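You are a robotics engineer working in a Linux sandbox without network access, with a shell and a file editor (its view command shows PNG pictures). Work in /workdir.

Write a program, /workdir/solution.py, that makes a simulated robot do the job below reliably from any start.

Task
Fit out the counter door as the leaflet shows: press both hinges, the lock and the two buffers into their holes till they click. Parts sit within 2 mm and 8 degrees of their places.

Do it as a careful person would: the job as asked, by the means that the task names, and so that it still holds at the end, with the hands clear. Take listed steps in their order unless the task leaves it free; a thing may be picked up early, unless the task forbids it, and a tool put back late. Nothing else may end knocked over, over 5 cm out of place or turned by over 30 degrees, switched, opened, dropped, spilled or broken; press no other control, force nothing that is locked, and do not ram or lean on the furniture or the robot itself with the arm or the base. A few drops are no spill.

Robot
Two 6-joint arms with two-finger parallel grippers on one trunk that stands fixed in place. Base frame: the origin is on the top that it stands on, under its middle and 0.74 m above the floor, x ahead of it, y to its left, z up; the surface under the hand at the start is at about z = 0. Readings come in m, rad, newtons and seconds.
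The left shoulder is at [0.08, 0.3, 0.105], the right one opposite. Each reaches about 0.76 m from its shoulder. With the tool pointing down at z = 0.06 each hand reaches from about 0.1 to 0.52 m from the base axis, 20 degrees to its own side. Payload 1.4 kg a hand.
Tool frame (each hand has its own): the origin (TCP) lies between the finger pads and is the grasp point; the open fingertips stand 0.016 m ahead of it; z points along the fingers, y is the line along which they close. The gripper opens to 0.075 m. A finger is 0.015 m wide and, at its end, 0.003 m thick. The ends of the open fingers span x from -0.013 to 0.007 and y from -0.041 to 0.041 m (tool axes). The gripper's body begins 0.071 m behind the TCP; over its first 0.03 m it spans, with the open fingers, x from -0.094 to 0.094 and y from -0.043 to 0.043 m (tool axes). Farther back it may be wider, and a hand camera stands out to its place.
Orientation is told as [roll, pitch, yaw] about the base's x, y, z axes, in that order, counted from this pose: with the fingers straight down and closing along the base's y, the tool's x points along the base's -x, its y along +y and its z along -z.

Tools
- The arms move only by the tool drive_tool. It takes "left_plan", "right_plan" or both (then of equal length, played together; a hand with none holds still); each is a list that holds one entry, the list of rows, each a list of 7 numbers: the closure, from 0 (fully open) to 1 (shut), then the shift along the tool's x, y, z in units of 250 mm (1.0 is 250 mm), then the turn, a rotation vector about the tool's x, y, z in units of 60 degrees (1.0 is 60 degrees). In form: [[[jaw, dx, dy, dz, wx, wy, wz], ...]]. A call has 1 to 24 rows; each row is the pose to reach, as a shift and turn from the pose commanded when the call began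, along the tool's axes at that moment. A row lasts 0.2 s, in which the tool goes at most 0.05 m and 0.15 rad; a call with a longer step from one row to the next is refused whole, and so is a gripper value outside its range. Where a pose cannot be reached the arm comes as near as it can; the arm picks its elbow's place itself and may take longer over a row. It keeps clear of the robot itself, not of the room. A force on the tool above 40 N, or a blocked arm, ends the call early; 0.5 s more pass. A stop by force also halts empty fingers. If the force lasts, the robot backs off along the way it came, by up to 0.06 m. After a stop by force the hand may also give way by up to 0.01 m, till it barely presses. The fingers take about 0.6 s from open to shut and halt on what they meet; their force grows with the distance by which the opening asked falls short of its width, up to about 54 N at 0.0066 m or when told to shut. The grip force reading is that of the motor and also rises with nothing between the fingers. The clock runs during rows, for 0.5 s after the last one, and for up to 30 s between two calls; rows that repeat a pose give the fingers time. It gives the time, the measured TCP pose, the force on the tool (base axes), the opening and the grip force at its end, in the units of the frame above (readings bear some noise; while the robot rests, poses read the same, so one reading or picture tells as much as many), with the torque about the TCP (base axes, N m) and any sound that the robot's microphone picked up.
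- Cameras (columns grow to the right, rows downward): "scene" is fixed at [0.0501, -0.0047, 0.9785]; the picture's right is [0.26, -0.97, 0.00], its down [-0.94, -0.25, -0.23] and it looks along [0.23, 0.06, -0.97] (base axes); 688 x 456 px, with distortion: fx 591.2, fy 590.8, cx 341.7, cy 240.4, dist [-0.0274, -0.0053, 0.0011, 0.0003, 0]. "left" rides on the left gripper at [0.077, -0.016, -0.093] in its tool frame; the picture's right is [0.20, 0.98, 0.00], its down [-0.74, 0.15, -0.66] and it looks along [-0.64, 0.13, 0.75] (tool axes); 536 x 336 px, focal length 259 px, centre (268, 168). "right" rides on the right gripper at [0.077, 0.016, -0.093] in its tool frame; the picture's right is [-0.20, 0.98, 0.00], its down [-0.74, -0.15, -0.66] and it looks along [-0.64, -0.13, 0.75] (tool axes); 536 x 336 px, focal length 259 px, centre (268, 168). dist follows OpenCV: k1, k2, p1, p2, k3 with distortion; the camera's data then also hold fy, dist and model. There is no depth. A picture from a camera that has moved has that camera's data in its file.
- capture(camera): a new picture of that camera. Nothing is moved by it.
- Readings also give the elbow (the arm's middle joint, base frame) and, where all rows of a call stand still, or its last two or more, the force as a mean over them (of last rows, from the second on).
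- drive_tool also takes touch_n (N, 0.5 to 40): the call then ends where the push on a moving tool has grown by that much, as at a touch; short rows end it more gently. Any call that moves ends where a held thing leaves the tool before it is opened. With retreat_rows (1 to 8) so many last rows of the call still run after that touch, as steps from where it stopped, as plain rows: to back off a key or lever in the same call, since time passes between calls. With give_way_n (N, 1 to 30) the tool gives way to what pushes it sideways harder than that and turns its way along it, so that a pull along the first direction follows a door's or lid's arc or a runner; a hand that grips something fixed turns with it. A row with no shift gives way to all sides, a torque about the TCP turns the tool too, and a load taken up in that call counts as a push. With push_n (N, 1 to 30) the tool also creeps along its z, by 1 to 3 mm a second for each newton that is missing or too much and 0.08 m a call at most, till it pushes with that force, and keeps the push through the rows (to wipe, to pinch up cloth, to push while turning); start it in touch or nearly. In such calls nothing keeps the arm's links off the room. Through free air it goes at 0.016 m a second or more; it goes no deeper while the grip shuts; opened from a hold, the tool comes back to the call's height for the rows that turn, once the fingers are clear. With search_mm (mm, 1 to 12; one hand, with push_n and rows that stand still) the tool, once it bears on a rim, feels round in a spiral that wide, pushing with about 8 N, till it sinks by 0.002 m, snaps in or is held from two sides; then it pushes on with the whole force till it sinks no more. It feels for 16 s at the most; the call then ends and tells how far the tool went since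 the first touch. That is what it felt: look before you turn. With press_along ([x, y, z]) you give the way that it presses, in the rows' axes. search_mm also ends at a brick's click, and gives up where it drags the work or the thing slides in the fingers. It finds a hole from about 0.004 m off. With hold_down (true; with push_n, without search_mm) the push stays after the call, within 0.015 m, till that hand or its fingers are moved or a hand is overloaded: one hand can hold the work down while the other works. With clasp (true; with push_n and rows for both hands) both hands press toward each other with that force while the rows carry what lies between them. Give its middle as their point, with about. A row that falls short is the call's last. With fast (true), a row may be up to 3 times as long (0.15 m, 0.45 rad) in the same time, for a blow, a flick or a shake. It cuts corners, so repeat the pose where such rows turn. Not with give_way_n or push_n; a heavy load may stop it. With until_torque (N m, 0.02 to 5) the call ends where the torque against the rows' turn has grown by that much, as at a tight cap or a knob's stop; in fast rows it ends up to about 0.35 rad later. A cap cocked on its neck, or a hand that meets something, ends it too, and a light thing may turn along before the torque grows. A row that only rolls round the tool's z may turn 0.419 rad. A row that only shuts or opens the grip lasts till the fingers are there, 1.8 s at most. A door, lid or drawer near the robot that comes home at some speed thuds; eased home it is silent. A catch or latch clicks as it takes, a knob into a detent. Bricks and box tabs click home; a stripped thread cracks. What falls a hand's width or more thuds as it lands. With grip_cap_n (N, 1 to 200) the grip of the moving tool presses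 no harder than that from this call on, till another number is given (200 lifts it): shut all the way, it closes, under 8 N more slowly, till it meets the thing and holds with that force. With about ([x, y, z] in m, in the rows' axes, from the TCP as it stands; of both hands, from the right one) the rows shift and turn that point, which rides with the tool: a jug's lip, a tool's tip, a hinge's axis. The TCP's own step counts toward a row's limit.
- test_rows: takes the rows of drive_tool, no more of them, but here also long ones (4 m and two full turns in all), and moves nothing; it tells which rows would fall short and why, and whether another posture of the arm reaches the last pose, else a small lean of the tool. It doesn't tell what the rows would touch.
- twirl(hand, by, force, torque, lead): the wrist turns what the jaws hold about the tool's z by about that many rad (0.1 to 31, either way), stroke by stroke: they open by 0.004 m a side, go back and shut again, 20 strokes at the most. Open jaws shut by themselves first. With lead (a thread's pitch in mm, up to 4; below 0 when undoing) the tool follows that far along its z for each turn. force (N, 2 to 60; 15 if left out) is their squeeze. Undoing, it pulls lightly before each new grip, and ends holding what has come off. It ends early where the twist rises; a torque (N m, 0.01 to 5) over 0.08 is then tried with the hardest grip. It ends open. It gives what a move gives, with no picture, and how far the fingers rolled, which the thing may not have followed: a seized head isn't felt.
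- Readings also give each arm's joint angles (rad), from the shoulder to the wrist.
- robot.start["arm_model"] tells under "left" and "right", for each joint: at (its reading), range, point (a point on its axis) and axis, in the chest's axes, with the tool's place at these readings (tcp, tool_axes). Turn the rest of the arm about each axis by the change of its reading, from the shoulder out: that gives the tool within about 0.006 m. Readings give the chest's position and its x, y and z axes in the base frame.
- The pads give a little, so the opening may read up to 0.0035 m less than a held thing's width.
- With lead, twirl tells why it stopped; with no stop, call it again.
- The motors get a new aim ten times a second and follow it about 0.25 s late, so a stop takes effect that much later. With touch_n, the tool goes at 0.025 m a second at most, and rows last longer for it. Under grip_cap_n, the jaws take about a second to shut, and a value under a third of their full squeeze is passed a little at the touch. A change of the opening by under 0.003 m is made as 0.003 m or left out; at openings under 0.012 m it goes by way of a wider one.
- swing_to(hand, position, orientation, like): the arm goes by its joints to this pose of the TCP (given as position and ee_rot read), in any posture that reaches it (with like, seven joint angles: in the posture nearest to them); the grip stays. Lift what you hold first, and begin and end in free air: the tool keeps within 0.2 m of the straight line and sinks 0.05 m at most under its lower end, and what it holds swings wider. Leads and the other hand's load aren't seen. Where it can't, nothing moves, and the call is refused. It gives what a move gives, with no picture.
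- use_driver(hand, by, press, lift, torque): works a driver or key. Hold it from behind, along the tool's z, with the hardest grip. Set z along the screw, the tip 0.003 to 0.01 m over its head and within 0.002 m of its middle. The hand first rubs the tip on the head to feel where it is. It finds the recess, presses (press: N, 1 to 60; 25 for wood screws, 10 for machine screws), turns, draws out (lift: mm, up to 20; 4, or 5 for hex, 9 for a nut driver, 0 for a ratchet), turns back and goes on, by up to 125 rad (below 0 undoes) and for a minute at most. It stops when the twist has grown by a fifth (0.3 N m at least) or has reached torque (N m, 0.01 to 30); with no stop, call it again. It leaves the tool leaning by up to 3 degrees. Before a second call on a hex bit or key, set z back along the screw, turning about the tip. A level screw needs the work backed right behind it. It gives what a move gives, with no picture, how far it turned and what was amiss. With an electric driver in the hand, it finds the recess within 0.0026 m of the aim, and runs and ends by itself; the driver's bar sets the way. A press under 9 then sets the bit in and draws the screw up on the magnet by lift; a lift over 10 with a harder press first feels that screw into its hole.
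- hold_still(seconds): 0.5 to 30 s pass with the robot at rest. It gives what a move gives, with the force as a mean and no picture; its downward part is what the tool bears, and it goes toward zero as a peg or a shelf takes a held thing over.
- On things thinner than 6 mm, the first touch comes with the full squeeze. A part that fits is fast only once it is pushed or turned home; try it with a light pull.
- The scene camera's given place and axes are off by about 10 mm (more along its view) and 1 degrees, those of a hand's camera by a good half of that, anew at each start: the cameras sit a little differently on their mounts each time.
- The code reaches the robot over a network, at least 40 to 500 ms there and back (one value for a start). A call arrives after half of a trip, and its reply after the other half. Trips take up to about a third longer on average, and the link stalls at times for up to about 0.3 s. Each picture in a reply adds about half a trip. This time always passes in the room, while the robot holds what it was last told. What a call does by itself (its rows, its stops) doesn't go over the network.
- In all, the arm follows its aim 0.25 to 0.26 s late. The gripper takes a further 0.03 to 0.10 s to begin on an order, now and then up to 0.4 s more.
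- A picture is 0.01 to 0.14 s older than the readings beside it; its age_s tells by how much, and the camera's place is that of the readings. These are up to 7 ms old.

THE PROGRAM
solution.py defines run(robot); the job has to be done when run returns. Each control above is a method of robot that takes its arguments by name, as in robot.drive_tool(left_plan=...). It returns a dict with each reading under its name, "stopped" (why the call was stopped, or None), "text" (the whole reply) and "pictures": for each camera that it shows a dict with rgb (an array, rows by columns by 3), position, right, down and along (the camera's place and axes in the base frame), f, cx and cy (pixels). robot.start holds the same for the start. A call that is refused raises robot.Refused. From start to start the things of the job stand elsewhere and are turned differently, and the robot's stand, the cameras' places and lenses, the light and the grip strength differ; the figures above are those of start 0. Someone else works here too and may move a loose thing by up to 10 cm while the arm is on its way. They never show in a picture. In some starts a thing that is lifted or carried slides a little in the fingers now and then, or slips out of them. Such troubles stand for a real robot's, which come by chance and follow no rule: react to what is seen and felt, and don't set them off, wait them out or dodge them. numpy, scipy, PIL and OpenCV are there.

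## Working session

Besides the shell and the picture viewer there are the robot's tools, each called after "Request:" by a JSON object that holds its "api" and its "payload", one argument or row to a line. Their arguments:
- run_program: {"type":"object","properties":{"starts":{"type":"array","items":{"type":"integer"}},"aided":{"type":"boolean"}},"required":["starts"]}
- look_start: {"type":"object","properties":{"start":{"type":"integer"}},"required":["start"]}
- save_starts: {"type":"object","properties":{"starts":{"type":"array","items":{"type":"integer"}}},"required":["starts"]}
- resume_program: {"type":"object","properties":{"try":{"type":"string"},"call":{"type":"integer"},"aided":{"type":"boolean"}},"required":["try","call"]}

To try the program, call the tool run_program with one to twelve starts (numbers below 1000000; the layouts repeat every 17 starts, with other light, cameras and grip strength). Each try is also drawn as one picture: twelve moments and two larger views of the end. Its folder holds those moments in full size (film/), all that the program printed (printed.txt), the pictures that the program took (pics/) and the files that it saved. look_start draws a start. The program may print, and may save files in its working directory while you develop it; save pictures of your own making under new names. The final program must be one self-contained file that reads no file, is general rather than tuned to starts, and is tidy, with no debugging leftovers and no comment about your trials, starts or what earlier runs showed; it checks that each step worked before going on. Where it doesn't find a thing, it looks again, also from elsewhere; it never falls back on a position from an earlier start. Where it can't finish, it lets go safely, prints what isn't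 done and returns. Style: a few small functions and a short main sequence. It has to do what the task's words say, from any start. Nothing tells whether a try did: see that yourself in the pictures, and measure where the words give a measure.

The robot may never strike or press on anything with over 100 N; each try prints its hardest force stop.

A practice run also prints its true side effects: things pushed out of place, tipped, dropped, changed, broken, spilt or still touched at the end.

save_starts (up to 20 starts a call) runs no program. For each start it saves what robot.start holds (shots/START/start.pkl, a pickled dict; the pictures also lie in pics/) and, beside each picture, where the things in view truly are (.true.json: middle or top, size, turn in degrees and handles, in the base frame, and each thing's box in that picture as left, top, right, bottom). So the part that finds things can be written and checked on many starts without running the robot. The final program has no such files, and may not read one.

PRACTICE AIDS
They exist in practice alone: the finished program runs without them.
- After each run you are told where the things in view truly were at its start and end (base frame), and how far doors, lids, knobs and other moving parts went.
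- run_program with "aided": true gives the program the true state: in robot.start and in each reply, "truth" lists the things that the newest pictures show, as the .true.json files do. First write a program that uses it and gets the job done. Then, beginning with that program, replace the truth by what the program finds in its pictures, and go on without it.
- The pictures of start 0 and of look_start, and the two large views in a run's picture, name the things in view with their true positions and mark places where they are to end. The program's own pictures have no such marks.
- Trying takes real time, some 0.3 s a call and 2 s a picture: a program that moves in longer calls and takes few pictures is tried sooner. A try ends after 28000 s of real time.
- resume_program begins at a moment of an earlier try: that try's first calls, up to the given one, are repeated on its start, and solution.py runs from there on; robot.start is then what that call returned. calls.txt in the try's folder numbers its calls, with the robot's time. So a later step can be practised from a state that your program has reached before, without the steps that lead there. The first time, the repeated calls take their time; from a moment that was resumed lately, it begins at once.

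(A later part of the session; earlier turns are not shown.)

```bash
cd /workdir; ls; ls src dev; wc -l src/*; cat src/75_parts*
```

```text
__pycache__
dev
pics
runs
shots
solution.py
src
start0
v
dev:
base.py
build.sh
cal.pkl
cal.py
cal0.py
cal2.py
cal9.pkl
calls.py
col.py
crop.py
door_geo.py
e1.py
e10.py
e11.py
e2.py
e3.py
e4.py
e5.py
e6.py
e7.py
e8.py
e9.py
ed.py
fing.pkl
fits.py
kin.py
lib.py
mont.py
pics.py
reach.py
replay.py
sol018.py
sol020.py
sol022.py
src_019
src_020
t1.py
t10.py
t11.py
t12.py
t13.py
t14.py
t15.py
t16.py
t17.py
t18.py
t19.py
t2.py
t20.py
t21.py
t22.py
t23.py
t24.py
t25.py
t26.py
t27.py
t28.py
t29.py
t3.py
t30.py
t31.py
t32.py
t33.py
t34.py
t35.py
t36.py
t37.py
t38.py
t39.py
t4.py
t40.py
t41.py
t42.py
t43.py
t44.py
t45.py
t46.py
t47.py
t48.py
t49.py
t5.py
t50.py
t51.py
t52.py
t53.py
t6.py
t7.py
t8.py
t9.py
truthworld.py
wrap.py

src:
10_geometry.py
20_shapes.py
30_vision.py
40_arm.py
50_bench.py
60_survey.py
62_find.py
65_survey.py
70_plan.py
75_parts.py
80_handle.py
90_main.py
  121 src/10_geometry.py
  135 src/20_shapes.py
  179 src/30_vision.py
  255 src/40_arm.py
  207 src/50_bench.py
   52 src/60_survey.py
   90 src/62_find.py
   72 src/65_survey.py
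  201 src/70_plan.py
  151 src/75_parts.py
  227 src/80_handle.py
  116 src/90_main.py
 1806 total
# ---------------------------------------------------------------- finding the parts

TUMBLES = [(np.arccos(1 - (k + 0.5) / 60) / DEG, 137.5 * k) for k in range(120)]
FEET = [box([0, y - 0.11, -1], [0.12, y + 0.11, 1]) for y in (-0.3, 0.3)]


class Part(Thing):
    """A part, with its pose in the tool's frame as gripped and as last seen, and the spot of the door that it went to."""

    def __init__(self, kind):
        super().__init__(kind.name, kind.shape, None)
        self.kind, self.grasp, self.in_hand, self.spot = kind, None, None, None
        self.home, self.presses = False, 0


def peaks(bench, kind, views):
    """The likeliest places of a part, going by its colour."""
    evidence = part_maps(bench, views)[KINDS.index(kind)].astype("f4")
    fine, wide = (cv2.GaussianBlur(evidence, (0, 0), share * kind.size / CELL).ravel() for share in (0.2, 0.8))
    points = CELLS + np.outer(bench.ground(CELLS) + 3 * MM, Z)
    taken = MAST + FEET + bench.leaflet + [solid for part in bench.parts for solid in part.boxes(4 * MM)]
    evidence = (fine - wide) * (distance(taken, points) > 0)
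    for part in bench.kin(kind):
        evidence *= norm(points[:, :2] - part.centre[:2], axis=1) > 0.5 * kind.size
    found = []
    while len(found) < 4 and evidence.max() > kind.faintest:
        found.append(points[evidence.argmax()] + 7 * MM * Z)
        log("  peak", kind.name, found[-1], round(evidence.max(), 2))  #dev
        evidence *= norm(points - found[-1], axis=1) > 0.01 + 0.6 * kind.size
    return found


def usual_fits(bench, kind, views, near, reach):
    """Fits of a part that lies on one of its flat sides or stands in a hole."""
    around = near * [1, 1, 0] + flat_shifts(reach + 0.01, 5 * MM) + SLAB_TOP / 2 * Z
    postures = [raised(kind.rests, ground) for ground in np.unique(bench.ground(around))]
    holes = [solid for seat in bench.door.pose @ kind.spots for solid in placed(seat, [box([0, 0, -1], [0, 0, 0])], 5 * MM)]
    if distance(holes + [solid for board in bench.boards for solid in board.boxes()], around).min() < 0:
        postures.append(raised(lying(kind.shape, [(0, 0)]), SLAB_TOP - kind.depth + np.array([0, 3, 6]) * MM))
    yaws = pose(about(Z, np.arange(0, 2 * np.pi, min(0.009 / kind.size, 15 * DEG))), near * [1, 1, 0])
    return fits_near(views, kind.shape, yaws @ np.concatenate(postures)[:, None], flat_shifts(reach, reach / 10),
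                     spread_of([4, 4, 8], [4, 4, 1]), bench.blockers(), 3)


def tumbled_fits(bench, kind, views, near, reach):
    """Fits of a part that lies any way up, as across an edge."""
    yaws = pose(about(Z, np.arange(24) * 15 * DEG), near * [1, 1, 0] + SLAB_TOP * Z)
    postures = lying(kind.shape, TUMBLES[::1 if len(kind.spins) == 1 else 4])
    shifts = lattice(span(reach, reach / 6), span(reach, reach / 6), np.linspace(0, -SLAB_TOP, 4))
    return fits_near(views, kind.shape, np.array_split((yaws @ postures[:, None]).reshape(-1, 4, 4), 10), shifts,
                     spread_of(8, 4), bench.blockers(), 3)


def recognise(bench, kind, views, near):
    """The best fit of a kind of part near a point, of those whose body is not buried in something else."""
    best, body = Fit(np.eye(4), 0, np.inf), kind.shape.corners[kind.shape.corners[:, 2] >= 0]
    for find in (usual_fits, tumbled_fits):
        fits = [fit for fit in find(bench, kind, views, near, 0.008 + 0.2 * kind.size)
                if distance(bench.blockers() + [TABLE], carry(fit.pose, body)).min() > -4 * MM]
        best = max([best, *fits], key=lambda fit: merit(fit) + 4 * (fit is best))
        log("   stage %.2f" % best.score, carry(best.pose, kind.shape.centre)[0] / MM, "tilt %.0f" % (np.arccos(best.pose[2, 2]) / DEG))  #dev
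        if not 0.1 < best.score < kind.fair_fit + 0.1:
            break
    if best.pose[2, 2] > np.cos(3.5 * DEG):
        best = best._replace(pose=refine(views, kind.shape, righted(best.pose), spread_of([0.1, 0.1, 3], [3, 3, 1]),
                                         bench.blockers(), reaches=(5, 3, 2, 1.5)).pose)
    return best


def follow_slabs(bench, views):
    """Follow the door or a board if these views show it clearly shifted, and with the door the parts in its holes."""
    blockers, door = [solid for part in bench.parts for solid in part.solids(MM)], bench.door.pose
    for slab in bench.slabs:
        score, count = agreement(views, slab.shape, slab.pose, blockers, 2.5)
        if score < 0.35 and count > 100:
            fit = best_fit(views, slab.shape, spun(slab.pose, span(12 * DEG, 1.5 * DEG)), flat_shifts(0.03, 2 * MM),
                           FLAT, blockers, 2)
            log("  slab", slab.name, "%.2f %d %.2f" % (score, count, fit.score), untwist(inv(slab.pose) @ fit.pose) / spread_of(1, 1))  #dev
            slab.pose = fit.pose if fit.score > 0.5 and fit.count > 100 else slab.pose
    for part in bench.parts:
        if part.spot is not None:
            part.pose = bench.door.pose @ inv(door) @ part.pose


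def close_views(bench, near, part):
    """Pictures of a point of a part from close by, and from three sides."""
    arm, q = bench.nearest_arm(near), np.zeros((0, 6))
    with suppress(Trouble):
        bench.park(bench.other(arm))
    for closest in (0.13, 0.17, 0.21, 0.25, 0.3):
        if len(q) < 30:
            q = np.vstack([q, bench.outlooks(arm, near, closest, closest + 0.04, 45, part)])
    eyes = (arm.tool(q, q) @ arm.mount)[:, :3, 3]
    views = [bench.look_from(arm, goal) for goal in varied(q, 3, arm.q, unit(eyes - near))]
    follow_slabs(bench, views)
    return views


def inspect(bench, part, near, leniency=0.0):
    """Look closely at a place, and say whether the part is there."""
    views = close_views(bench, near, part)
    T, score, _ = recognise(bench, part.kind, views, near)
    shown = [agreement([view], part.shape, T, bench.blockers(), 4) for view in views]
    known = any(norm(carry(T, part.shape.centre) - other.centre) < 0.3 * part.kind.size for other in bench.kin(part.kind))
    log("  inspect", part.name, carry(T, part.shape.centre)[0], "tilt %.0f" % (np.arccos(T[2, 2]) / DEG), round(score, 2), np.array(shown).T.ravel(), fit=(views, part.shape, T, bench.blockers()))  #dev
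    if known or score < part.kind.fair_fit - leniency or any(share < 0.2 and count > 30 for share, count in shown):
        return False
    part.pose = T
    bench.parts.append(part)
    return True


def search(bench, part, views, last=None):
    """Look for a part in the views at hand, then round its likeliest place, then farther and farther out."""
    rounds = [0.13], [0.22], [0.22, *bench.boards], bench.arms, bench.arms, []
    for areas, leniency in zip(rounds, np.linspace(0, 0.1, len(rounds))):
        for near in peaks(bench, part.kind, views):
            if inspect(bench, part, near, leniency):
                return
            last = near if last is None else last
        first = len(bench.views)
        for area in areas:
            if isinstance(area, Arm):
                bench.scan(area, workspace(area), 8, 0.24, 0.36)
            elif isinstance(area, Thing):
                bench.scan(bench.nearest_arm(area.centre), round_about(area.pose, 0.15, 0.18), 5, 0.22, 0.33)
            elif last is not None:
                bench.scan(bench.nearest_arm(last), round_about(pose(at=last), area, area), 4, 0.22, 0.33)
        views = bench.views[first:]
    raise Lost(f"a {part.name} was not found")


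def find_parts(bench):
    """Find the tallest parts first, so that the hands may come lower for the others."""
    views = list(bench.views)
    for kind in KINDS:
        bench.headroom = kind.headroom
        while len(bench.kin(kind)) < len(kind.spots):
            search(bench, Part(kind), views)
    bench.headroom = 0.0


def find_again(bench, part):
    """Find a part that has been let go of, or that is not where it was."""
    last = part.centre * [1, 1, 0]
    last[2] = bench.ground(last[None])[0] + 0.01
    bench.parts.remove(part)
    bench.headroom = part.kind.headroom
    if not inspect(bench, part, last):
        search(bench, part, [], last)
    bench.headroom = 0.0
```

```bash
cd /workdir; cat src/30_vision*; cat src/20_shapes*
```

```text
# ---------------------------------------------------------------- fitting shapes to pictures

Edges = namedtuple("Edges", "at pixel normal tone length")
Matches = namedtuple("Matches", "at pixel normal weight")
Fit = namedtuple("Fit", "pose score count")
BINS, CHANCE = 16, 0.3


class View:
    """A picture, the pose of its camera, and the solids that stood in the way of it."""

    def __init__(self, picture, camera, blockers):
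        self.rgb, self.camera, self.blockers = picture["rgb"], camera, blockers
        self.focal = np.array([picture["f"], picture.get("fy", picture["f"])])
        self.middle = np.array([picture["cx"], picture["cy"]]) - 0.5
        if "dist" in picture:
            lens = np.c_[np.r_[np.diag(self.focal), [[0, 0]]], np.r_[self.middle, 1]]
            self.rgb = cv2.undistort(self.rgb, lens, np.array(picture["dist"], float))
        self.size = np.array(self.rgb.shape[1::-1])

    @property
    def eye(self):
        return self.camera[:3, 3]

    def project(self, points, camera=None):
        camera = self.camera if camera is None else camera
        local = (points - camera[:3, 3]) @ camera[:3, :3]
        return local[..., :2] / np.maximum(local[..., 2:], 1e-3) * self.focal + self.middle

    def inside(self, pixels, border=0):
        return ((pixels >= border) & (pixels <= self.size - 1 - border)).all(-1)

    def sees(self, points, blockers=(), border=4):
        return self.inside(self.project(points), border) & ~crosses(self.blockers + list(blockers), points, self.eye)

    def edges(self, shape, T, blockers=()):
        """The shape's visible edge samples, as they would lie in the picture."""
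        eye = carry(inv(T), self.eye)[0]
        shown = shape.visible(eye)
        shown = shown[self.sees(carry(T, shape.at[shown]), blockers)]
        at = shape.at[shown]
        pixel, ahead, outside = (self.project(carry(T, at + 1e-4 * v))
                                 for v in (0, shape.way[shown], shape.out[shown]))
        normal = unit(ahead - pixel)[:, ::-1] * [1, -1]
        normal *= np.where(((outside - pixel) * normal).sum(1) < 0, -1, 1)[:, None]
        length = norm(np.cross(shape.way[shown], unit(at - eye)), axis=1).astype("f4")
        return Edges(at, pixel, normal, shape.tones[shown], length)

    @lru_cache(maxsize=16)
    def edge_maps(self, spread):
        """Per direction, how much each pixel is like an edge: first those that get darker, then any."""
        if spread:
            disc = cv2.getStructuringElement(cv2.MORPH_ELLIPSE, (2 * spread + 1,) * 2)
            return np.array([cv2.dilate(layer, disc) for layer in self.edge_maps(0)])
        image = cv2.GaussianBlur(self.rgb.astype("f4"), (0, 0), 0.8)
        scale = 8 * (cv2.GaussianBlur(image.mean(2), (0, 0), 1.5)[..., None] + 25)
        gx, gy = cv2.Sobel(image, -1, 1, 0) / scale, cv2.Sobel(image, -1, 0, 1) / scale
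        xx, xy, yy, dx, dy = (g @ np.full(3, 1 / 3, "f4") for g in (gx * gx, gx * gy, gy * gy, gx, gy))
        darker, lighter, either = [], [], []
        for c, s in zip(*(f(np.arange(BINS // 2, dtype="f4") * 2 * np.pi / BINS) for f in (np.cos, np.sin))):
            power = np.maximum(c * c * xx + 2 * c * s * xy + s * s * yy, 0)
            like = (255 * power / (power + 0.04 ** 2) * (power / (xx + yy + 1e-9)) ** 3).astype("u1")
            falls = c * dx + s * dy < 0
            darker.append(like * falls), lighter.append(like * ~falls), either.append(like)
        return np.array(darker + lighter + either)

    def likeness(self, edges, T, shifts, spread):
        """The summed edge likeness of the samples, for each of some shifts of their shape."""
        turn = np.arctan2(edges.normal[:, 1], edges.normal[:, 0]) + np.pi * (edges.tone < 0)
        way = np.rint(turn * BINS / (2 * np.pi)).astype(int) % BINS
        layer = np.where(edges.tone == 0, BINS + way % (BINS // 2), way)
        lens = np.c_[np.r_[np.diag(self.focal), [self.middle + 0.5]], Z]
        at, moves = (carry(inv(self.camera) @ T, edges.at) @ lens).T, (shifts @ self.camera[:3, :3] @ lens).T
        x, y, depth = moves.astype("f4")[:, :, None] + at.astype("f4")[:, None]
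        width, height = self.size.tolist()
        index = (y / depth).astype("i4") * width + (x / depth).astype("i4") + (layer * width * height).astype("i4")
        return self.edge_maps(spread).take(index, mode="clip") @ edges.length / 255

    def match(self, edges, reach):
        """For each edge sample, the likeliest edge of the picture along its normal."""
        steps = span(reach + 1, 0.5)
        grid = (edges.pixel[:, None] + edges.normal[:, None] * steps[:, None]).astype("f4")
        along = edges.normal[:, None, ::-1].astype("f4") * np.float32([0.7, -0.7])
        image = self.rgb.astype("f4")
        line = sum(cv2.remap(image, grid + k * along, None, cv2.INTER_CUBIC, borderMode=cv2.BORDER_REPLICATE)
                   for k in (-1, 0, 1)) / 3
        change, tone = line[:, 2:] - line[:, :-2], edges.tone[:, None]
        slope = np.where(tone == 0, norm(change, axis=2) / 3 ** 0.5, -tone * change.mean(2))
        before, here, after = slope[:, :-2], slope[:, 1:-1], slope[:, 2:]
        contrast = np.maximum(here, 0) / (line[:, 2:-2].mean(2) + 25)
        strength = contrast ** 2 / (contrast ** 2 + 0.08 ** 2) * (here >= before) * (here > after)
        pick = np.arange(len(grid)), (strength * np.exp(-(steps[2:-2] / reach) ** 2)).argmax(1)
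        peak = np.clip(0.25 * (after - before) / np.maximum(2 * here - before - after, 1e-6), -0.25, 0.25)
        offset = steps[2:-2][pick[1]] + peak[pick]
        return Matches(edges.at, edges.pixel + edges.normal * offset[:, None], edges.normal, strength[pick])

    def misses(self, matches, T, camera=None):
        return ((self.project(carry(T, matches.at), camera) - matches.pixel) * matches.normal).sum(1)


def agreement(views, shape, T, blockers=(), play=0.0):
    """How well, from 0 to 1, the pictures show the shape at this pose, give or take some pixels; and on how many samples."""
    total = count = 0
    for view in views:
        edges = view.edges(shape, T, blockers)
        if len(edges.at):
            matches = view.match(edges, 1.5 + play)
            miss = view.misses(matches, T) + lattice(span(play, 0.5), span(play, 0.5)) @ edges.normal.T
            total += (np.exp(-miss ** 2) @ (matches.weight * edges.length)).max()
            count += edges.length.sum()
    return total / (count + 8), count


def sweep(views, shape, poses, shifts, blockers=(), spread=1, keep=3):
    """Try each pose at each shift and give the few that match the pictures best."""
    found = []
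    for T in poses:
        total = np.zeros(len(shifts))
        for view in views:
            edges = view.edges(shape, T, blockers)
            total += view.likeness(edges, T, shifts, spread) - CHANCE * edges.length.sum()
        found.append((total.max(), pose(at=shifts[total.argmax()]) @ T))
    return [T for _, T in sorted(found, key=lambda f: -f[0])[:keep]]


def pull(view, matches, T, frame, reach):
    """Weighted linear equations for the twist of T, in a frame's axes, and the shift of the picture that put edges on matches."""
    miss = view.misses(matches, T)
    slope = np.stack([view.misses(matches, pose(at=1e-5 * axis) @ T) - miss for axis in frame[:3, :3].T], 1) / 1e-5
    weight = np.sqrt(matches.weight) / (1 + (3 * miss / reach) ** 2) / reach
    return np.c_[np.cross(carry(inv(frame) @ T, matches.at), slope), slope, matches.normal, miss] * weight[:, None]


def refine(views, shape, start, doubt, blockers=(), frame=None, reaches=(3, 2, 1.5, 1.5)):
    """Pull a pose onto the pictures' edges; doubt is its spread (turn, shift) in a frame's axes.

    Several views never quite agree, so each of them may shift by a few pixels.
    """
    frame = pose(at=carry(start, shape.centre)[0]) if frame is None else frame
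    spreads = np.r_[doubt, np.full(2 * len(views), 2.5 if len(views) > 1 else 1e-3)]
    T, middles, views = start, np.array([view.middle for view in views]), [copy(view) for view in views]
    shifts = np.zeros_like(middles)
    for reach in reaches:
        seen = [(k, view.edges(shape, T, blockers)) for k, view in enumerate(views)]
        seen = [(k, views[k].match(edges, reach)) for k, edges in seen if len(edges.at)]
        for _ in range(3):
            strayed = np.r_[untwist(inv(frame) @ T @ inv(start) @ frame), shifts.ravel()]
            rows = [np.c_[np.eye(len(spreads)), strayed] / spreads[:, None]]
            for k, matches in seen:
                own = pull(views[k], matches, T, frame, reach)
                rows.append(np.c_[own[:, :6], np.kron(np.eye(len(views))[k], own[:, 6:8]), own[:, 8]])
            rows = np.vstack(rows)
            step = np.linalg.lstsq(rows[:, :-1], -rows[:, -1], rcond=None)[0]
            T, shifts = frame @ twist(step[:6]) @ inv(frame) @ T, shifts + step[6:].reshape(-1, 2)
            for view, middle in zip(views, middles + shifts):
                view.middle = middle
    return Fit(T, *agreement(views, shape, T, blockers))


def merit(fit):
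    """How many more of a fit's edge samples the pictures show than they would by chance."""
    return (fit.score - CHANCE) * fit.count


def fits_near(views, shape, families, shifts, doubt, blockers, spread=1, frame=None):
    """The likeliest few fits near each of some families of poses, at any of the shifts."""
    reaches = (*range(2 * spread + 1, 2, -2), 2, 1.5, 1.5)
    return [refine(views, shape, T, doubt, blockers, frame, reaches)
            for poses in families for T in sweep(views, shape, poses, shifts, blockers, spread)]


def best_fit(views, shape, poses, shifts, doubt, blockers, spread=1, frame=None):
    return max(fits_near(views, shape, [poses], shifts, doubt, blockers, spread, frame), key=merit)


def spread_of(turn, shift):
    return np.r_[np.broadcast_to(turn, 3) * DEG, np.broadcast_to(shift, 3) * MM]


# ---------------------------------------------------------------- shapes (drawn in mm)

def circle(r, x=0.0, y=0.0, n=24):
    angles = (np.arange(n) + 0.5) * 2 * np.pi / n
    return np.c_[x + r * np.cos(angles), y + r * np.sin(angles)]


def oblong(x0, x1, y0, y1, r=0.0):
    """A rectangle's outline, its corners rounded by r."""
    corners = np.array([[x1 - r, y1 - r], [x0 + r, y1 - r], [x0 + r, y0 + r], [x1 - r, y0 + r]])
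    return np.repeat(corners, 6, 0) + circle(r) if r else corners


def level(outline, z):
    return np.c_[outline, np.full(len(outline), z)] * MM


def prism(outline, z0, z1, top=None):
    return level(outline, z0), level(outline if top is None else top, z1)


def drum(r, z0, z1):
    return hull(np.vstack(prism(circle(r, n=12), z0, z1)))


def stations(loop, pitch):
    """Evenly spaced points round a loop, with the direction and the number of the side of each."""
    sides = np.roll(loop, -1, 0) - loop
    ends = np.cumsum(norm(sides, axis=1))
    count = max(8, round(ends[-1] / pitch))
    run = (np.arange(count) + 0.5) * ends[-1] / count
    side = np.searchsorted(ends, run)
    way = unit(sides[side])
    return loop[side] + sides[side] - (ends[side] - run)[:, None] * way, way, side


def skin_points(pieces, extra=16):
    """The pieces' main corners, and more points in the widest gaps between them."""
    chosen = np.unique(np.vstack([loop[::len(loop) // 4] for piece in pieces for loop in piece]), axis=0)
    dense = np.vstack([stations(loop, 3 * MM)[0] for low, high in pieces for loop in np.linspace(low, high, 7)])
    for _ in range(extra):
        chosen = np.vstack([chosen, dense[norm(dense[:, None] - chosen, axis=2).min(1).argmax()]])
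    return chosen


class Shape:
    """Convex pieces and flat marks on them, with samples of the edges that a camera sees.

    A tone says whether the thing or the mark is lighter (1) or darker (-1) than what is round it.
    """

    def __init__(self, pieces, marks=(), tone=0, pitch=2.5, edges=True):
        self.solids = [hull(np.vstack(piece)) for piece in pieces]
        self.cores = placed(np.eye(4), self.solids, -0.25 * MM)
        self.boxes = [box(np.vstack(piece).min(0), np.vstack(piece).max(0)) for piece in pieces]
        self.corners = np.vstack([np.vstack(piece) for piece in pieces])
        self.centre = (self.corners.min(0) + self.corners.max(0)) / 2
        self.skin = skin_points(pieces)
        self.tone, self.rows = tone, []
        for low, high in pieces if edges else ():
            self.add_piece(low, high, pitch * MM)
        for loop, mark_tone in marks:
            at, way, _ = stations(loop, min(pitch * MM, np.ptp(loop, axis=0).max() / 4))
            up = unit(np.cross(loop, np.roll(loop, -1, 0)).sum(0))
            self.add(at + 0.05 * MM * up, way, up, up, np.cross(way, up), mark_tone, False)
        rows = np.vstack(self.rows or [np.zeros((1, 17))])
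        rows = rows[distance(self.solids, rows[:, :3] + 0.2 * MM * rows[:, 9:12]) > 0.1 * MM]
        self.at, self.way, self.face_a, self.face_b, self.out = np.split(rows[:, :15], 5, 1)
        self.tones, self.outline_only = rows[:, 15], rows[:, 16] > 0

    def add(self, at, way, face_a, face_b, out, tone, outline_only):
        columns = [np.broadcast_to(v, at.shape) for v in (at, way, face_a, face_b, out)]
        self.rows.append(np.hstack(columns + [np.tile([tone, outline_only], (len(at), 1))]))

    def add_piece(self, low, high, pitch):
        faces = unit(np.cross(np.roll(low, -1, 0) - low, high - low))
        for loop, lid in ((low, -Z), (high, Z)):
            at, way, side = stations(loop, pitch)
            self.add(at, way, lid, faces[side], lid + faces[side], self.tone, self.tone != 0)
        for a, b, face, before in zip(low, high, faces, np.roll(faces, 1, 0)):
            count = int(norm(b - a) / pitch + 0.3)
            at = a + (b - a) * (np.arange(count)[:, None] + 0.5) / max(count, 1)
            self.add(at, unit(b - a), face, before, face + before, self.tone, self.tone != 0 or len(low) > 8)

    def visible(self, eye):
        """The numbers of the edge samples that show from a point in the shape's own frame."""
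        sight = eye - self.at
        a, b = (sight * self.face_a).sum(1) > 0, (sight * self.face_b).sum(1) > 0
        shown = np.flatnonzero(np.where(self.outline_only, a ^ b, a | b))
        at = self.at[shown]
        if self.tone:
            beyond = at + 0.5 * MM * unit(self.out[shown])
            return shown[~crosses(self.solids, 2 * beyond - eye, eye)]
        return shown[~crosses(self.cores, at, eye)]


def slab(outline, thickness, holes=()):
    marks = [(level(outline, 0), 1)] + [(level(circle(r, x, y), 0), -1) for x, y, r in holes]
    (x0, y0), (x1, y1) = outline.min(0), outline.max(0)
    return Shape([prism(oblong(x0, x1, y0, y1), -thickness, 0)], marks, pitch=5, edges=False)


def finger_pieces(side, profile):
    """A finger from rows (z, rear x, front x, inner y, outer y), as it stands when shut."""
    loops = [level(oblong(x0, x1, *np.sort([side * y0, side * y1])), z)
             for z, x0, x1, y0, y1 in profile]
    return list(zip(loops, loops[1:]))


SLAB_TOP = 18 * MM
CUPS, LOCK_HOLE, BUFFER_HOLES = [(-95, 78), (95, 78)], (0, -74), [(-138, -82), (138, -82)]
DOOR = slab(oblong(-160, 160, -100, 100), 18,
            [(x, y, 17.6) for x, y in CUPS] + [(x + s, y - 9.5, 4.1) for x, y in CUPS for s in (-22.5, 22.5)]
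            + [(*LOCK_HOLE, 9.6), (-13.5, -60.5, 2.7), (13.5, -60.5, 2.7)] + [(x, y, 3.1) for x, y in BUFFER_HOLES])
BOARD = slab(oblong(-62.5, 62.5, -90, 90, 6), 18)

# A part's origin is the point that comes to lie in the middle of its hole's mouth; z is up.
HINGE = Shape(
    [prism(oblong(-31.3, 31.3, -18.6, -0.4, 9), 0, 1.8), prism(circle(18.6), 0, 1.8), prism(circle(17.4), -12, 0),
     prism(circle(3.9, -22.5, -9.5, 12), -10, 0), prism(circle(3.9, 22.5, -9.5, 12), -10, 0),
     prism(oblong(-9, 9, 1.6, 16.2, 2), 1.8, 66.9)],
    [(level(oblong(-10.4, 10.4, -13, 13), 1.8), -1)]
    + [(level(circle(3.7, x, -9.5), 1.8), -1) for x in (-22.5, 22.5)]
    + [(level(circle(3.1, 0, z), -1.6) @ about(X, -90 * DEG), -1) for z in (32, 50)])
LOCK = Shape(
    [prism(oblong(-19.7, 19.7, -19.7, 19.7), 0, 13), prism(oblong(-8.5, 8.5, -24.3, -19.7), 3.9, 9.5),
     prism(circle(9.3), -16, 0), prism(circle(2.4, -13.5, 13.5, 12), -13, 0), prism(circle(2.4, 13.5, 13.5, 12), -13, 0)],
    [(level(circle(2.8, x, 13.6), 13), -1) for x in (-13.6, 13.6)], pitch=2)
BUFFER = Shape([prism(circle(7.9), 0, 9.1), prism(circle(7.9), 9.1, 11.3, circle(6.1)), prism(circle(2.8, n=12), -8.7, 0)],
               tone=-1, pitch=1.3)

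FINGER = [(-71, -94, 7, 4, 27), (-55, -94, 6.6, 3.1, 24), (-29.5, -62, 6.6, 1.8, 13.8),
          (-14.6, -43.5, 6.5, 0.9, 7.6), (-2.1, -28, 6.3, 0.2, 5.5), (13, -9.1, 6.3, 0, 3)]
FINGERS = {side: Shape(finger_pieces(side, FINGER), edges=False) for side in (-1, 1)}
PAD = hull(MM * np.array([[x, y, row[0]] for row in FINGER for x in row[1:3] for y in (-99, 99)]))
```

```bash
cd /workdir; cat src/80_handle* src/90_main*
```

```text
# ---------------------------------------------------------------- taking, placing and pressing

SIGHT = pose(about(Y, -40 * DEG))
SPIRAL = [0.8 * MM * np.sqrt(k) * about(Z, 2.4 * k) @ X for k in range(16)]


def go_above(bench, arm, tool, height):
    """Travel to over a tool pose, as near to this height as the arm allows."""
    q = arm.solve(raised(tool, np.linspace(height, 0, 12)))
    arm.tried.append(np.nan_to_num(q[-1]))
    if not (slack(q) > -0.08).any():
        raise Trouble("a pose was out of reach")
    bench.park(bench.other(arm))
    bench.travel(arm, np.clip(q[np.argmax(slack(q) > -0.08)], LOW + 0.02, HIGH - 0.02))


def rise(arm, height):
    arm.slide(raised(arm.tool(), height), step=0.005)


def descend(arm, tool):
    """Come down to a pose, ready to stop at a touch; the joints' friction may pass for one."""
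    for _ in range(2):
        if not arm.slide(tool, step=0.005, touch_n=8) or (arm.tool() - tool)[2, 3] < 6 * MM:
            return
    raise Trouble("the fingers met something")


def clearance(part, tool):
    """How far a tool has to rise for its fingertips to clear the part's top."""
    return carry(part.pose, part.shape.corners)[:, 2].max() - carry(tool, FINGERS[1].skin)[:, 2].min()


def push(bench, arm):
    """Press straight down, ever harder, until the part clicks home or the hand slides."""
    start = arm.tool()
    for force in (8, 15, 22, 28, 32):
        if bench.clicked or norm((arm.tool() - start)[:2, 3]) > 6 * MM or arm.bear_down(force):
            break
    arm.sync()


def see_part(bench, part, view):
    """Fit a part that should lie about where it was found."""
    blockers = bench.blockers(part)
    if agreement([view], part.shape, part.pose, blockers)[1] > 25:
        shifts = lattice(span(5 * MM, MM), span(5 * MM, MM), [0]) @ view.camera[:3, :3].T
        T, score, _ = best_fit([view], part.shape, [part.pose], shifts, spread_of([0.2, 0.2, 1.5], [1, 1, 0.2]), blockers)
        log("  see part %.2f" % score, (T - part.pose)[:3, 3] / MM, fit=([view], part.shape, T, blockers))  #dev
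        if score < 0.35:
            raise Trouble(f"the {part.name} is not where it was")
        part.pose = T


def see_in_hand(bench, arm, view):
    """Fit the held part: as it was gripped, unless it clearly has sunk between the pads or shifted some other way."""
    part, tool, blockers = arm.load, arm.tool(), bench.blockers(arm.load)
    if not arm.holds:
        raise Trouble(f"the {part.name} slipped out")
    sight, gripped = tool @ SIGHT, tool @ part.grasp
    fits = [best_fit([view], part.shape, [gripped], shifts, spread_of(0.2, [1, 0.5, 0.15]), blockers, frame=sight)
            for shifts in (np.outer(span(1.5 * MM, 0.5 * MM), sight[:3, 0]), np.outer(np.arange(2.5, 14, 0.5) * MM, -Z))]
    turned = tool @ pose(about(Y, span(45 * DEG, 3 * DEG))) @ part.grasp
    slides = lattice(span(14 * MM, MM), [0], span(14 * MM, MM)) @ tool[:3, :3].T
    fits.append(best_fit([view], part.shape, turned, slides, spread_of([0.5, 2, 0.5], [2, 0.5, 2]), blockers, frame=tool))
    best = np.argmax([max(fit.score, 0.22) - doubt for fit, doubt in zip(fits, (0, 0.08, 0.22))])
    part.pose = fits[best].pose
    log("  in hand", best, np.array([f.score for f in fits]), untwist(inv(tool) @ part.pose @ inv(part.grasp)) / spread_of(1, 1), arm.width, fit=([view], part.shape, part.pose, blockers))  #dev
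    part.in_hand = inv(tool) @ part.pose
    if best:
        part.grasp = part.in_hand


def see_hole(bench, view, spot):
    """The pose of a hole of the door as this view has it, which takes up what is left of the arm's errors."""
    blockers, hole = [solid for part in bench.parts for solid in part.solids(MM)], bench.door.pose @ spot
    T, score, count = refine([view], DOOR, bench.door.pose, spread_of([0.2, 0.2, 2], [4, 4, 0.7]), blockers,
                             pose(at=hole[:3, 3]), (10, 7, 5, 3, 2, 1.5))
    log("  door %.2f %d" % (score, count), (T @ spot - hole)[:3, 3] / MM, fit=([view], DOOR, T, blockers))  #dev
    if score < 0.35 and count > 30 and unit(view.eye - hole[:3, 3])[2] > 0.45:
        raise Lost("the door is not where it was")
    return T @ spot


def pick(bench, plan):
    """Take a part and lift it clear; gives the arm that holds it."""
    part, (arm, hold, opening) = plan.part, plan.first_grip()
    log("pick", part.name, arm.hand, "cost %.1f" % plan.cost, "tilts %.0f %.0f" % tuple(np.arccos(-T[2, 2]) / DEG * np.sign(T[2, 0]) for T in (part.pose @ hold, hold)), "%.3f" % opening)  #dev
    arm.set_jaws(opening)
    go_above(bench, arm, part.pose @ hold, clearance(part, part.pose @ hold) + 12 * MM)
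    see_part(bench, part, bench.snap(arm))
    tool = part.pose @ hold
    descend(arm, tool)
    arm.settle(tool, 1.1 * MM)
    log("  there", untwist(inv(tool) @ arm.tool()) / spread_of(1, 1), arm.reply[arm.hand + "_ft_force"])  #dev
    if norm((arm.tool() - tool)[:3, 3]) > 4 * MM:
        raise Trouble(f"the fingers did not get round the {part.name}")
    arm.set_jaws(0)
    if not arm.holds:
        raise Trouble(f"the fingers missed the {part.name}")
    part.grasp = part.in_hand = inv(arm.tool()) @ part.pose
    part.grasp[1, 3], arm.load = inv(hold)[1, 3], part
    arm.sync()
    rise(arm, 0.032)
    see_in_hand(bench, arm, bench.snap(arm))
    return arm


def let_go(arm):
    """Open the fingers and lift them clear of the part."""
    part, arm.load = arm.load, None
    arm.set_jaws(arm.width + 0.01)
    rise(arm, np.clip(clearance(part, arm.tool()), 0, 0.06) + 0.02)


def set_down(bench, arm):
    """Lower the held part on to what is under it, and let go."""
    part = arm.load
    if arm.holds:
        corners = carry(arm.tool() @ part.in_hand, part.shape.corners)
        arm.slide(raised(arm.tool(), min((bench.ground(corners) - corners[:, 2]).max() - MM, 0)), step=0.005, touch_n=5)
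    part.pose = arm.tool() @ part.in_hand
    let_go(arm)


def lay(bench, arm, rest):
    """Put the held part down where it can be gripped better."""
    log("  lay", rest[:3, 3], "tilt %.0f" % (np.arccos(rest[2, 2]) / DEG))  #dev
    go_above(bench, arm, rest @ inv(arm.load.in_hand), 0.02)
    see_in_hand(bench, arm, bench.snap(arm))
    set_down(bench, arm)


def look_at_fit(bench, arm, spot):
    """The pose of the hole under the held part, from a picture that shows both."""
    view = bench.snap(arm)
    see_in_hand(bench, arm, view)
    hole = see_hole(bench, view, spot)
    log("  fit", untwist(inv(hole) @ arm.load.pose) / spread_of(1, 1))  #dev
    return hole


def gauge(arm, hole):
    """Touch down beside the hole, which tells how far off the held part is; gives the height of that touch."""
    part = arm.load
    tool = hole @ inv(part.in_hand)
    tool = pose(at=10 * MM * unit(tool[:3, 0] * [1, 1, 0]) + part.kind.depth * Z) @ tool
    arm.settle(raised(tool, 7 * MM), 2 * MM)
    for drop in (1, 5, 9, 13):
        if arm.sink(raised(tool, -drop * MM)) > 4 * MM:
            break
    error = (arm.tool() @ part.in_hand - hole)[2, 3] - part.kind.depth
    sight = unit((arm.tool() @ arm.mount - hole)[:3, 3])
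    shift = -error * np.r_[sight[:2] * sight[2] / (sight[2] ** 2 + 0.1), 1]
    log("  gauge", shift / MM, drop, arm.reply[arm.hand + "_ft_force"])  #dev
    part.grasp = part.in_hand = inv(arm.tool()) @ pose(at=shift) @ arm.tool() @ part.in_hand
    return (arm.tool() @ part.grasp)[2, 3]


def hop(arm, target, rim):
    """Let the held part down on a place, and coax it on if it dips; gives how far it has sunk below the rim."""
    part = arm.load
    tool = target @ inv(part.in_hand)
    tool = raised(tool, rim - (tool @ part.grasp)[2, 3])
    arm.settle(raised(tool, 2.5 * MM), 0.7 * MM)
    arm.sink(raised(tool, -7 * MM))
    log("  hop", (arm.tool() - tool)[:3, 3] / MM, arm.reply[arm.hand + "_ft_force"])  #dev
    for sway, enough in ((0, part.kind.depth), (4 * DEG, part.kind.started)):
        here = arm.tool() @ part.grasp
        if 0.7 * MM < rim - here[2, 3] < enough:
            twists = arm.nearby(spun(here, sway * np.sin(np.arange(1, 21) * np.pi / 10)) @ inv(part.grasp))
            arm.bear_down(8, twists - twists[-1])
            log("   sunk", (arm.tool() - tool)[:3, 3] / MM)  #dev
    return rim - (arm.tool() @ part.grasp)[2, 3]


def feel_in(bench, arm, spot):
    """Hop round the hole with the held part until it sinks in; gives how far it has."""
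    part, gauged = arm.load, None
    for aside in SPIRAL:
        hole = look_at_fit(bench, arm, spot)
        if part.grasp is not gauged:
            rim, gauged = gauge(arm, hole), part.grasp
            rise(arm, 5 * MM)
            hole = look_at_fit(bench, arm, spot)
        against_drift = arm.tool()[:3, :3] @ unit(WRIST_IN_TOOL) * [MM, MM, 0]
        sunk = hop(arm, pose(at=aside + against_drift) @ hole, rim)
        arm.sync()
        if sunk > part.kind.started or bench.clicked:
            return sunk
        rise(arm, sunk + 5 * MM)
    raise Trouble(f"the {part.name} did not find its hole")


def insert(bench, arm, seat):
    """Put the held part into its hole, and push it on if the fingers leave room and the wrist is over it."""
    part, spot = arm.load, inv(bench.door.pose) @ seat
    go_above(bench, arm, seat @ inv(part.in_hand), part.kind.depth + 0.018)
    proud = part.kind.depth - feel_in(bench, arm, spot)
    if carry(inv(part.in_hand), FINGERS[1].skin)[:, 2].min() > 0 and arm.tool()[2, :3] @ unit(WRIST_IN_TOOL) > 0.82:
        push(bench, arm)
        proud = (arm.tool() @ part.grasp - seat)[2, 3]
        log("  firm", untwist(inv(seat) @ arm.tool() @ part.in_hand) / spread_of(1, 1), said(arm))  #dev
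    part.pose, part.spot = raised(seat, proud), spot
    let_go(arm)


def press(bench, part):
    """Press a part that stands in its hole with the fingertips."""
    proud = max((part.pose - bench.door.pose)[2, 3], 2 * MM)
    part.pose = raised(bench.door.pose @ part.spot, proud)
    arm, hold, opening = fingertips_on(bench, part)
    arm.set_jaws(opening)
    go_above(bench, arm, part.pose @ hold, max(clearance(part, part.pose @ hold), 0) + 0.016)
    view = bench.snap(arm)
    see_part(bench, part, view)
    tool = raised(see_hole(bench, view, part.spot), proud) @ hold
    descend(arm, raised(tool, 4 * MM))
    arm.settle(raised(tool, 4 * MM), 1.2 * MM)
    for drop in (4, 9):
        if arm.sink(raised(tool, -drop * MM)) > 2.5 * MM:
            break
    log("  touch", untwist(inv(tool) @ arm.tool()) / spread_of(1, 1))  #dev
    push(bench, arm)
    part.presses += 1
    log("  press", arm.hand, opening, "tilt %.0f" % (np.arccos(-hold[2, 2]) / DEG * np.sign(hold[2, 0])), untwist(inv(tool) @ arm.tool()) / spread_of(1, 1), said(arm))  #dev
    rise(arm, clearance(part, arm.tool()) + 0.025)
# ---------------------------------------------------------------- the job

def spot_of(bench, part):
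    """The spot of the door in whose hole the part stands, pressed home or not; else None."""
    for spot in part.kind.spots:
        off = inv(bench.door.pose @ spot) @ part.pose
        if (norm(off[:2, 3]) < 6 * MM and off[2, 3] < 0.7 * part.kind.depth and off[2, 2] > np.cos(20 * DEG)
                and (len(part.kind.spins) > 1 or off[0, 0] > np.cos(15 * DEG))):
            return spot
    return None


def next_plan(bench, kind):
    """The cheapest first step of the cheapest way to share out the loose parts among the free holes."""
    taken = [part.spot[:3, 3] for part in bench.kin(kind) if part.spot is not None]
    free = [spot for spot in kind.spots if all(norm(spot[:3, 3] - place) > 0.01 for place in taken)]
    plans = [[Plan(bench, part, spot) for spot in free] for part in bench.kin(kind) if part.spot is None]
    shares = [[row[k] for row, k in zip(plans, order)] for order in permutations(range(len(free)), len(plans))]
    return min(min(shares, key=lambda share: sum(min(plan.cost, 99) for plan in share)), key=lambda plan: plan.cost)


def bring(bench, plan):
    """Take a part and press it into its hole, or else put it down where it can be gripped better."""
    part, arm = plan.part, pick(bench, plan)
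    seat = plan.seat_for(arm)
    try:
        if seat is not None:
            insert(bench, arm, seat)
    except Trouble as trouble:
        if not arm.holds:
            raise
        print(f"Taking a new grip: {trouble}")
    if arm.load:
        lay(bench, arm, plan.rest_for(arm))
    elif not bench.clicked:
        press(bench, part)


def check(bench, part):
    """A part that has clicked has to show in its hole; one that has not is looked for, wherever it has got to.

    One that stays silent under three presses counts as home if it is flush, and is taken out again if not.
    """
    if bench.clicked and part.spot is not None:
        part.pose, part.home = bench.door.pose @ part.spot, True
        views = close_views(bench, part.centre, part)
        log("  home?", agreement(views, part.shape, part.pose, bench.blockers(part), 2.5), fit=(views, part.shape, part.pose, bench.blockers(part)))  #dev
        if agreement(views, part.shape, part.pose, bench.blockers(part), 2.5)[0] < 0.3:
            raise Lost("the door is not where it was")
    else:
        find_again(bench, part)
        part.spot = spot_of(bench, part)
        flush = (part.pose - bench.door.pose)[2, 3] < 1.5 * MM
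        part.home = part.spot is not None and (bench.clicked or flush and part.presses >= 3)
        if not part.home and part.presses >= 3:
            part.spot, part.presses = None, 0


def back_off(bench):
    """Put down what the hands hold, and lift them clear."""
    for arm in bench.arms:
        if arm.load:
            set_down(bench, arm)
        elif arm.tool()[2, 3] < 0.12:
            arm.set_jaws(max(arm.opening, 0.03))
            rise(arm, 0.05)


def fit(bench, kind):
    """Fit all parts of a kind, step by step from wherever a part has got to."""
    for part in bench.kin(kind):
        part.spot = spot_of(bench, part)
    steps = 4 + 5 * len(kind.spots)
    while not all(part.home for part in bench.kin(kind)):
        steps -= 1
        if steps < 0:
            raise Lost(f"a {kind.name} would not go home")
        standing = [part for part in bench.kin(kind) if part.spot is not None and not part.home]
        plan = None if standing else next_plan(bench, kind)
        part = plan.part if plan else standing[0]
        for arm in bench.arms:
            arm.clicks = 0
        try:
            bring(bench, plan) if plan else press(bench, part)
        except Trouble as trouble:
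            print(f"Trying again: {trouble}")
            back_off(bench)
        check(bench, part)
        for arm in bench.arms if part.home else ():
            arm.tried.clear()


def withdraw(bench):
    back_off(bench)
    for arm in bench.arms:
        with suppress(Trouble):
            bench.park(arm)


def run(robot):
    bench = Bench(robot)
    for _ in range(4):
        try:
            survey(bench)
            find_parts(bench)
            for kind in KINDS:
                fit(bench, kind)
            break
        except (Lost, Trouble) as trouble:
            print(f"Looking afresh: {trouble}")
        finally:
            withdraw(bench)
    for kind in KINDS:
        missing = len(kind.spots) - sum(part.home for part in bench.kin(kind))
        if missing:
            print(f"Not done: {missing} {kind.name}(s) not pressed home")
```

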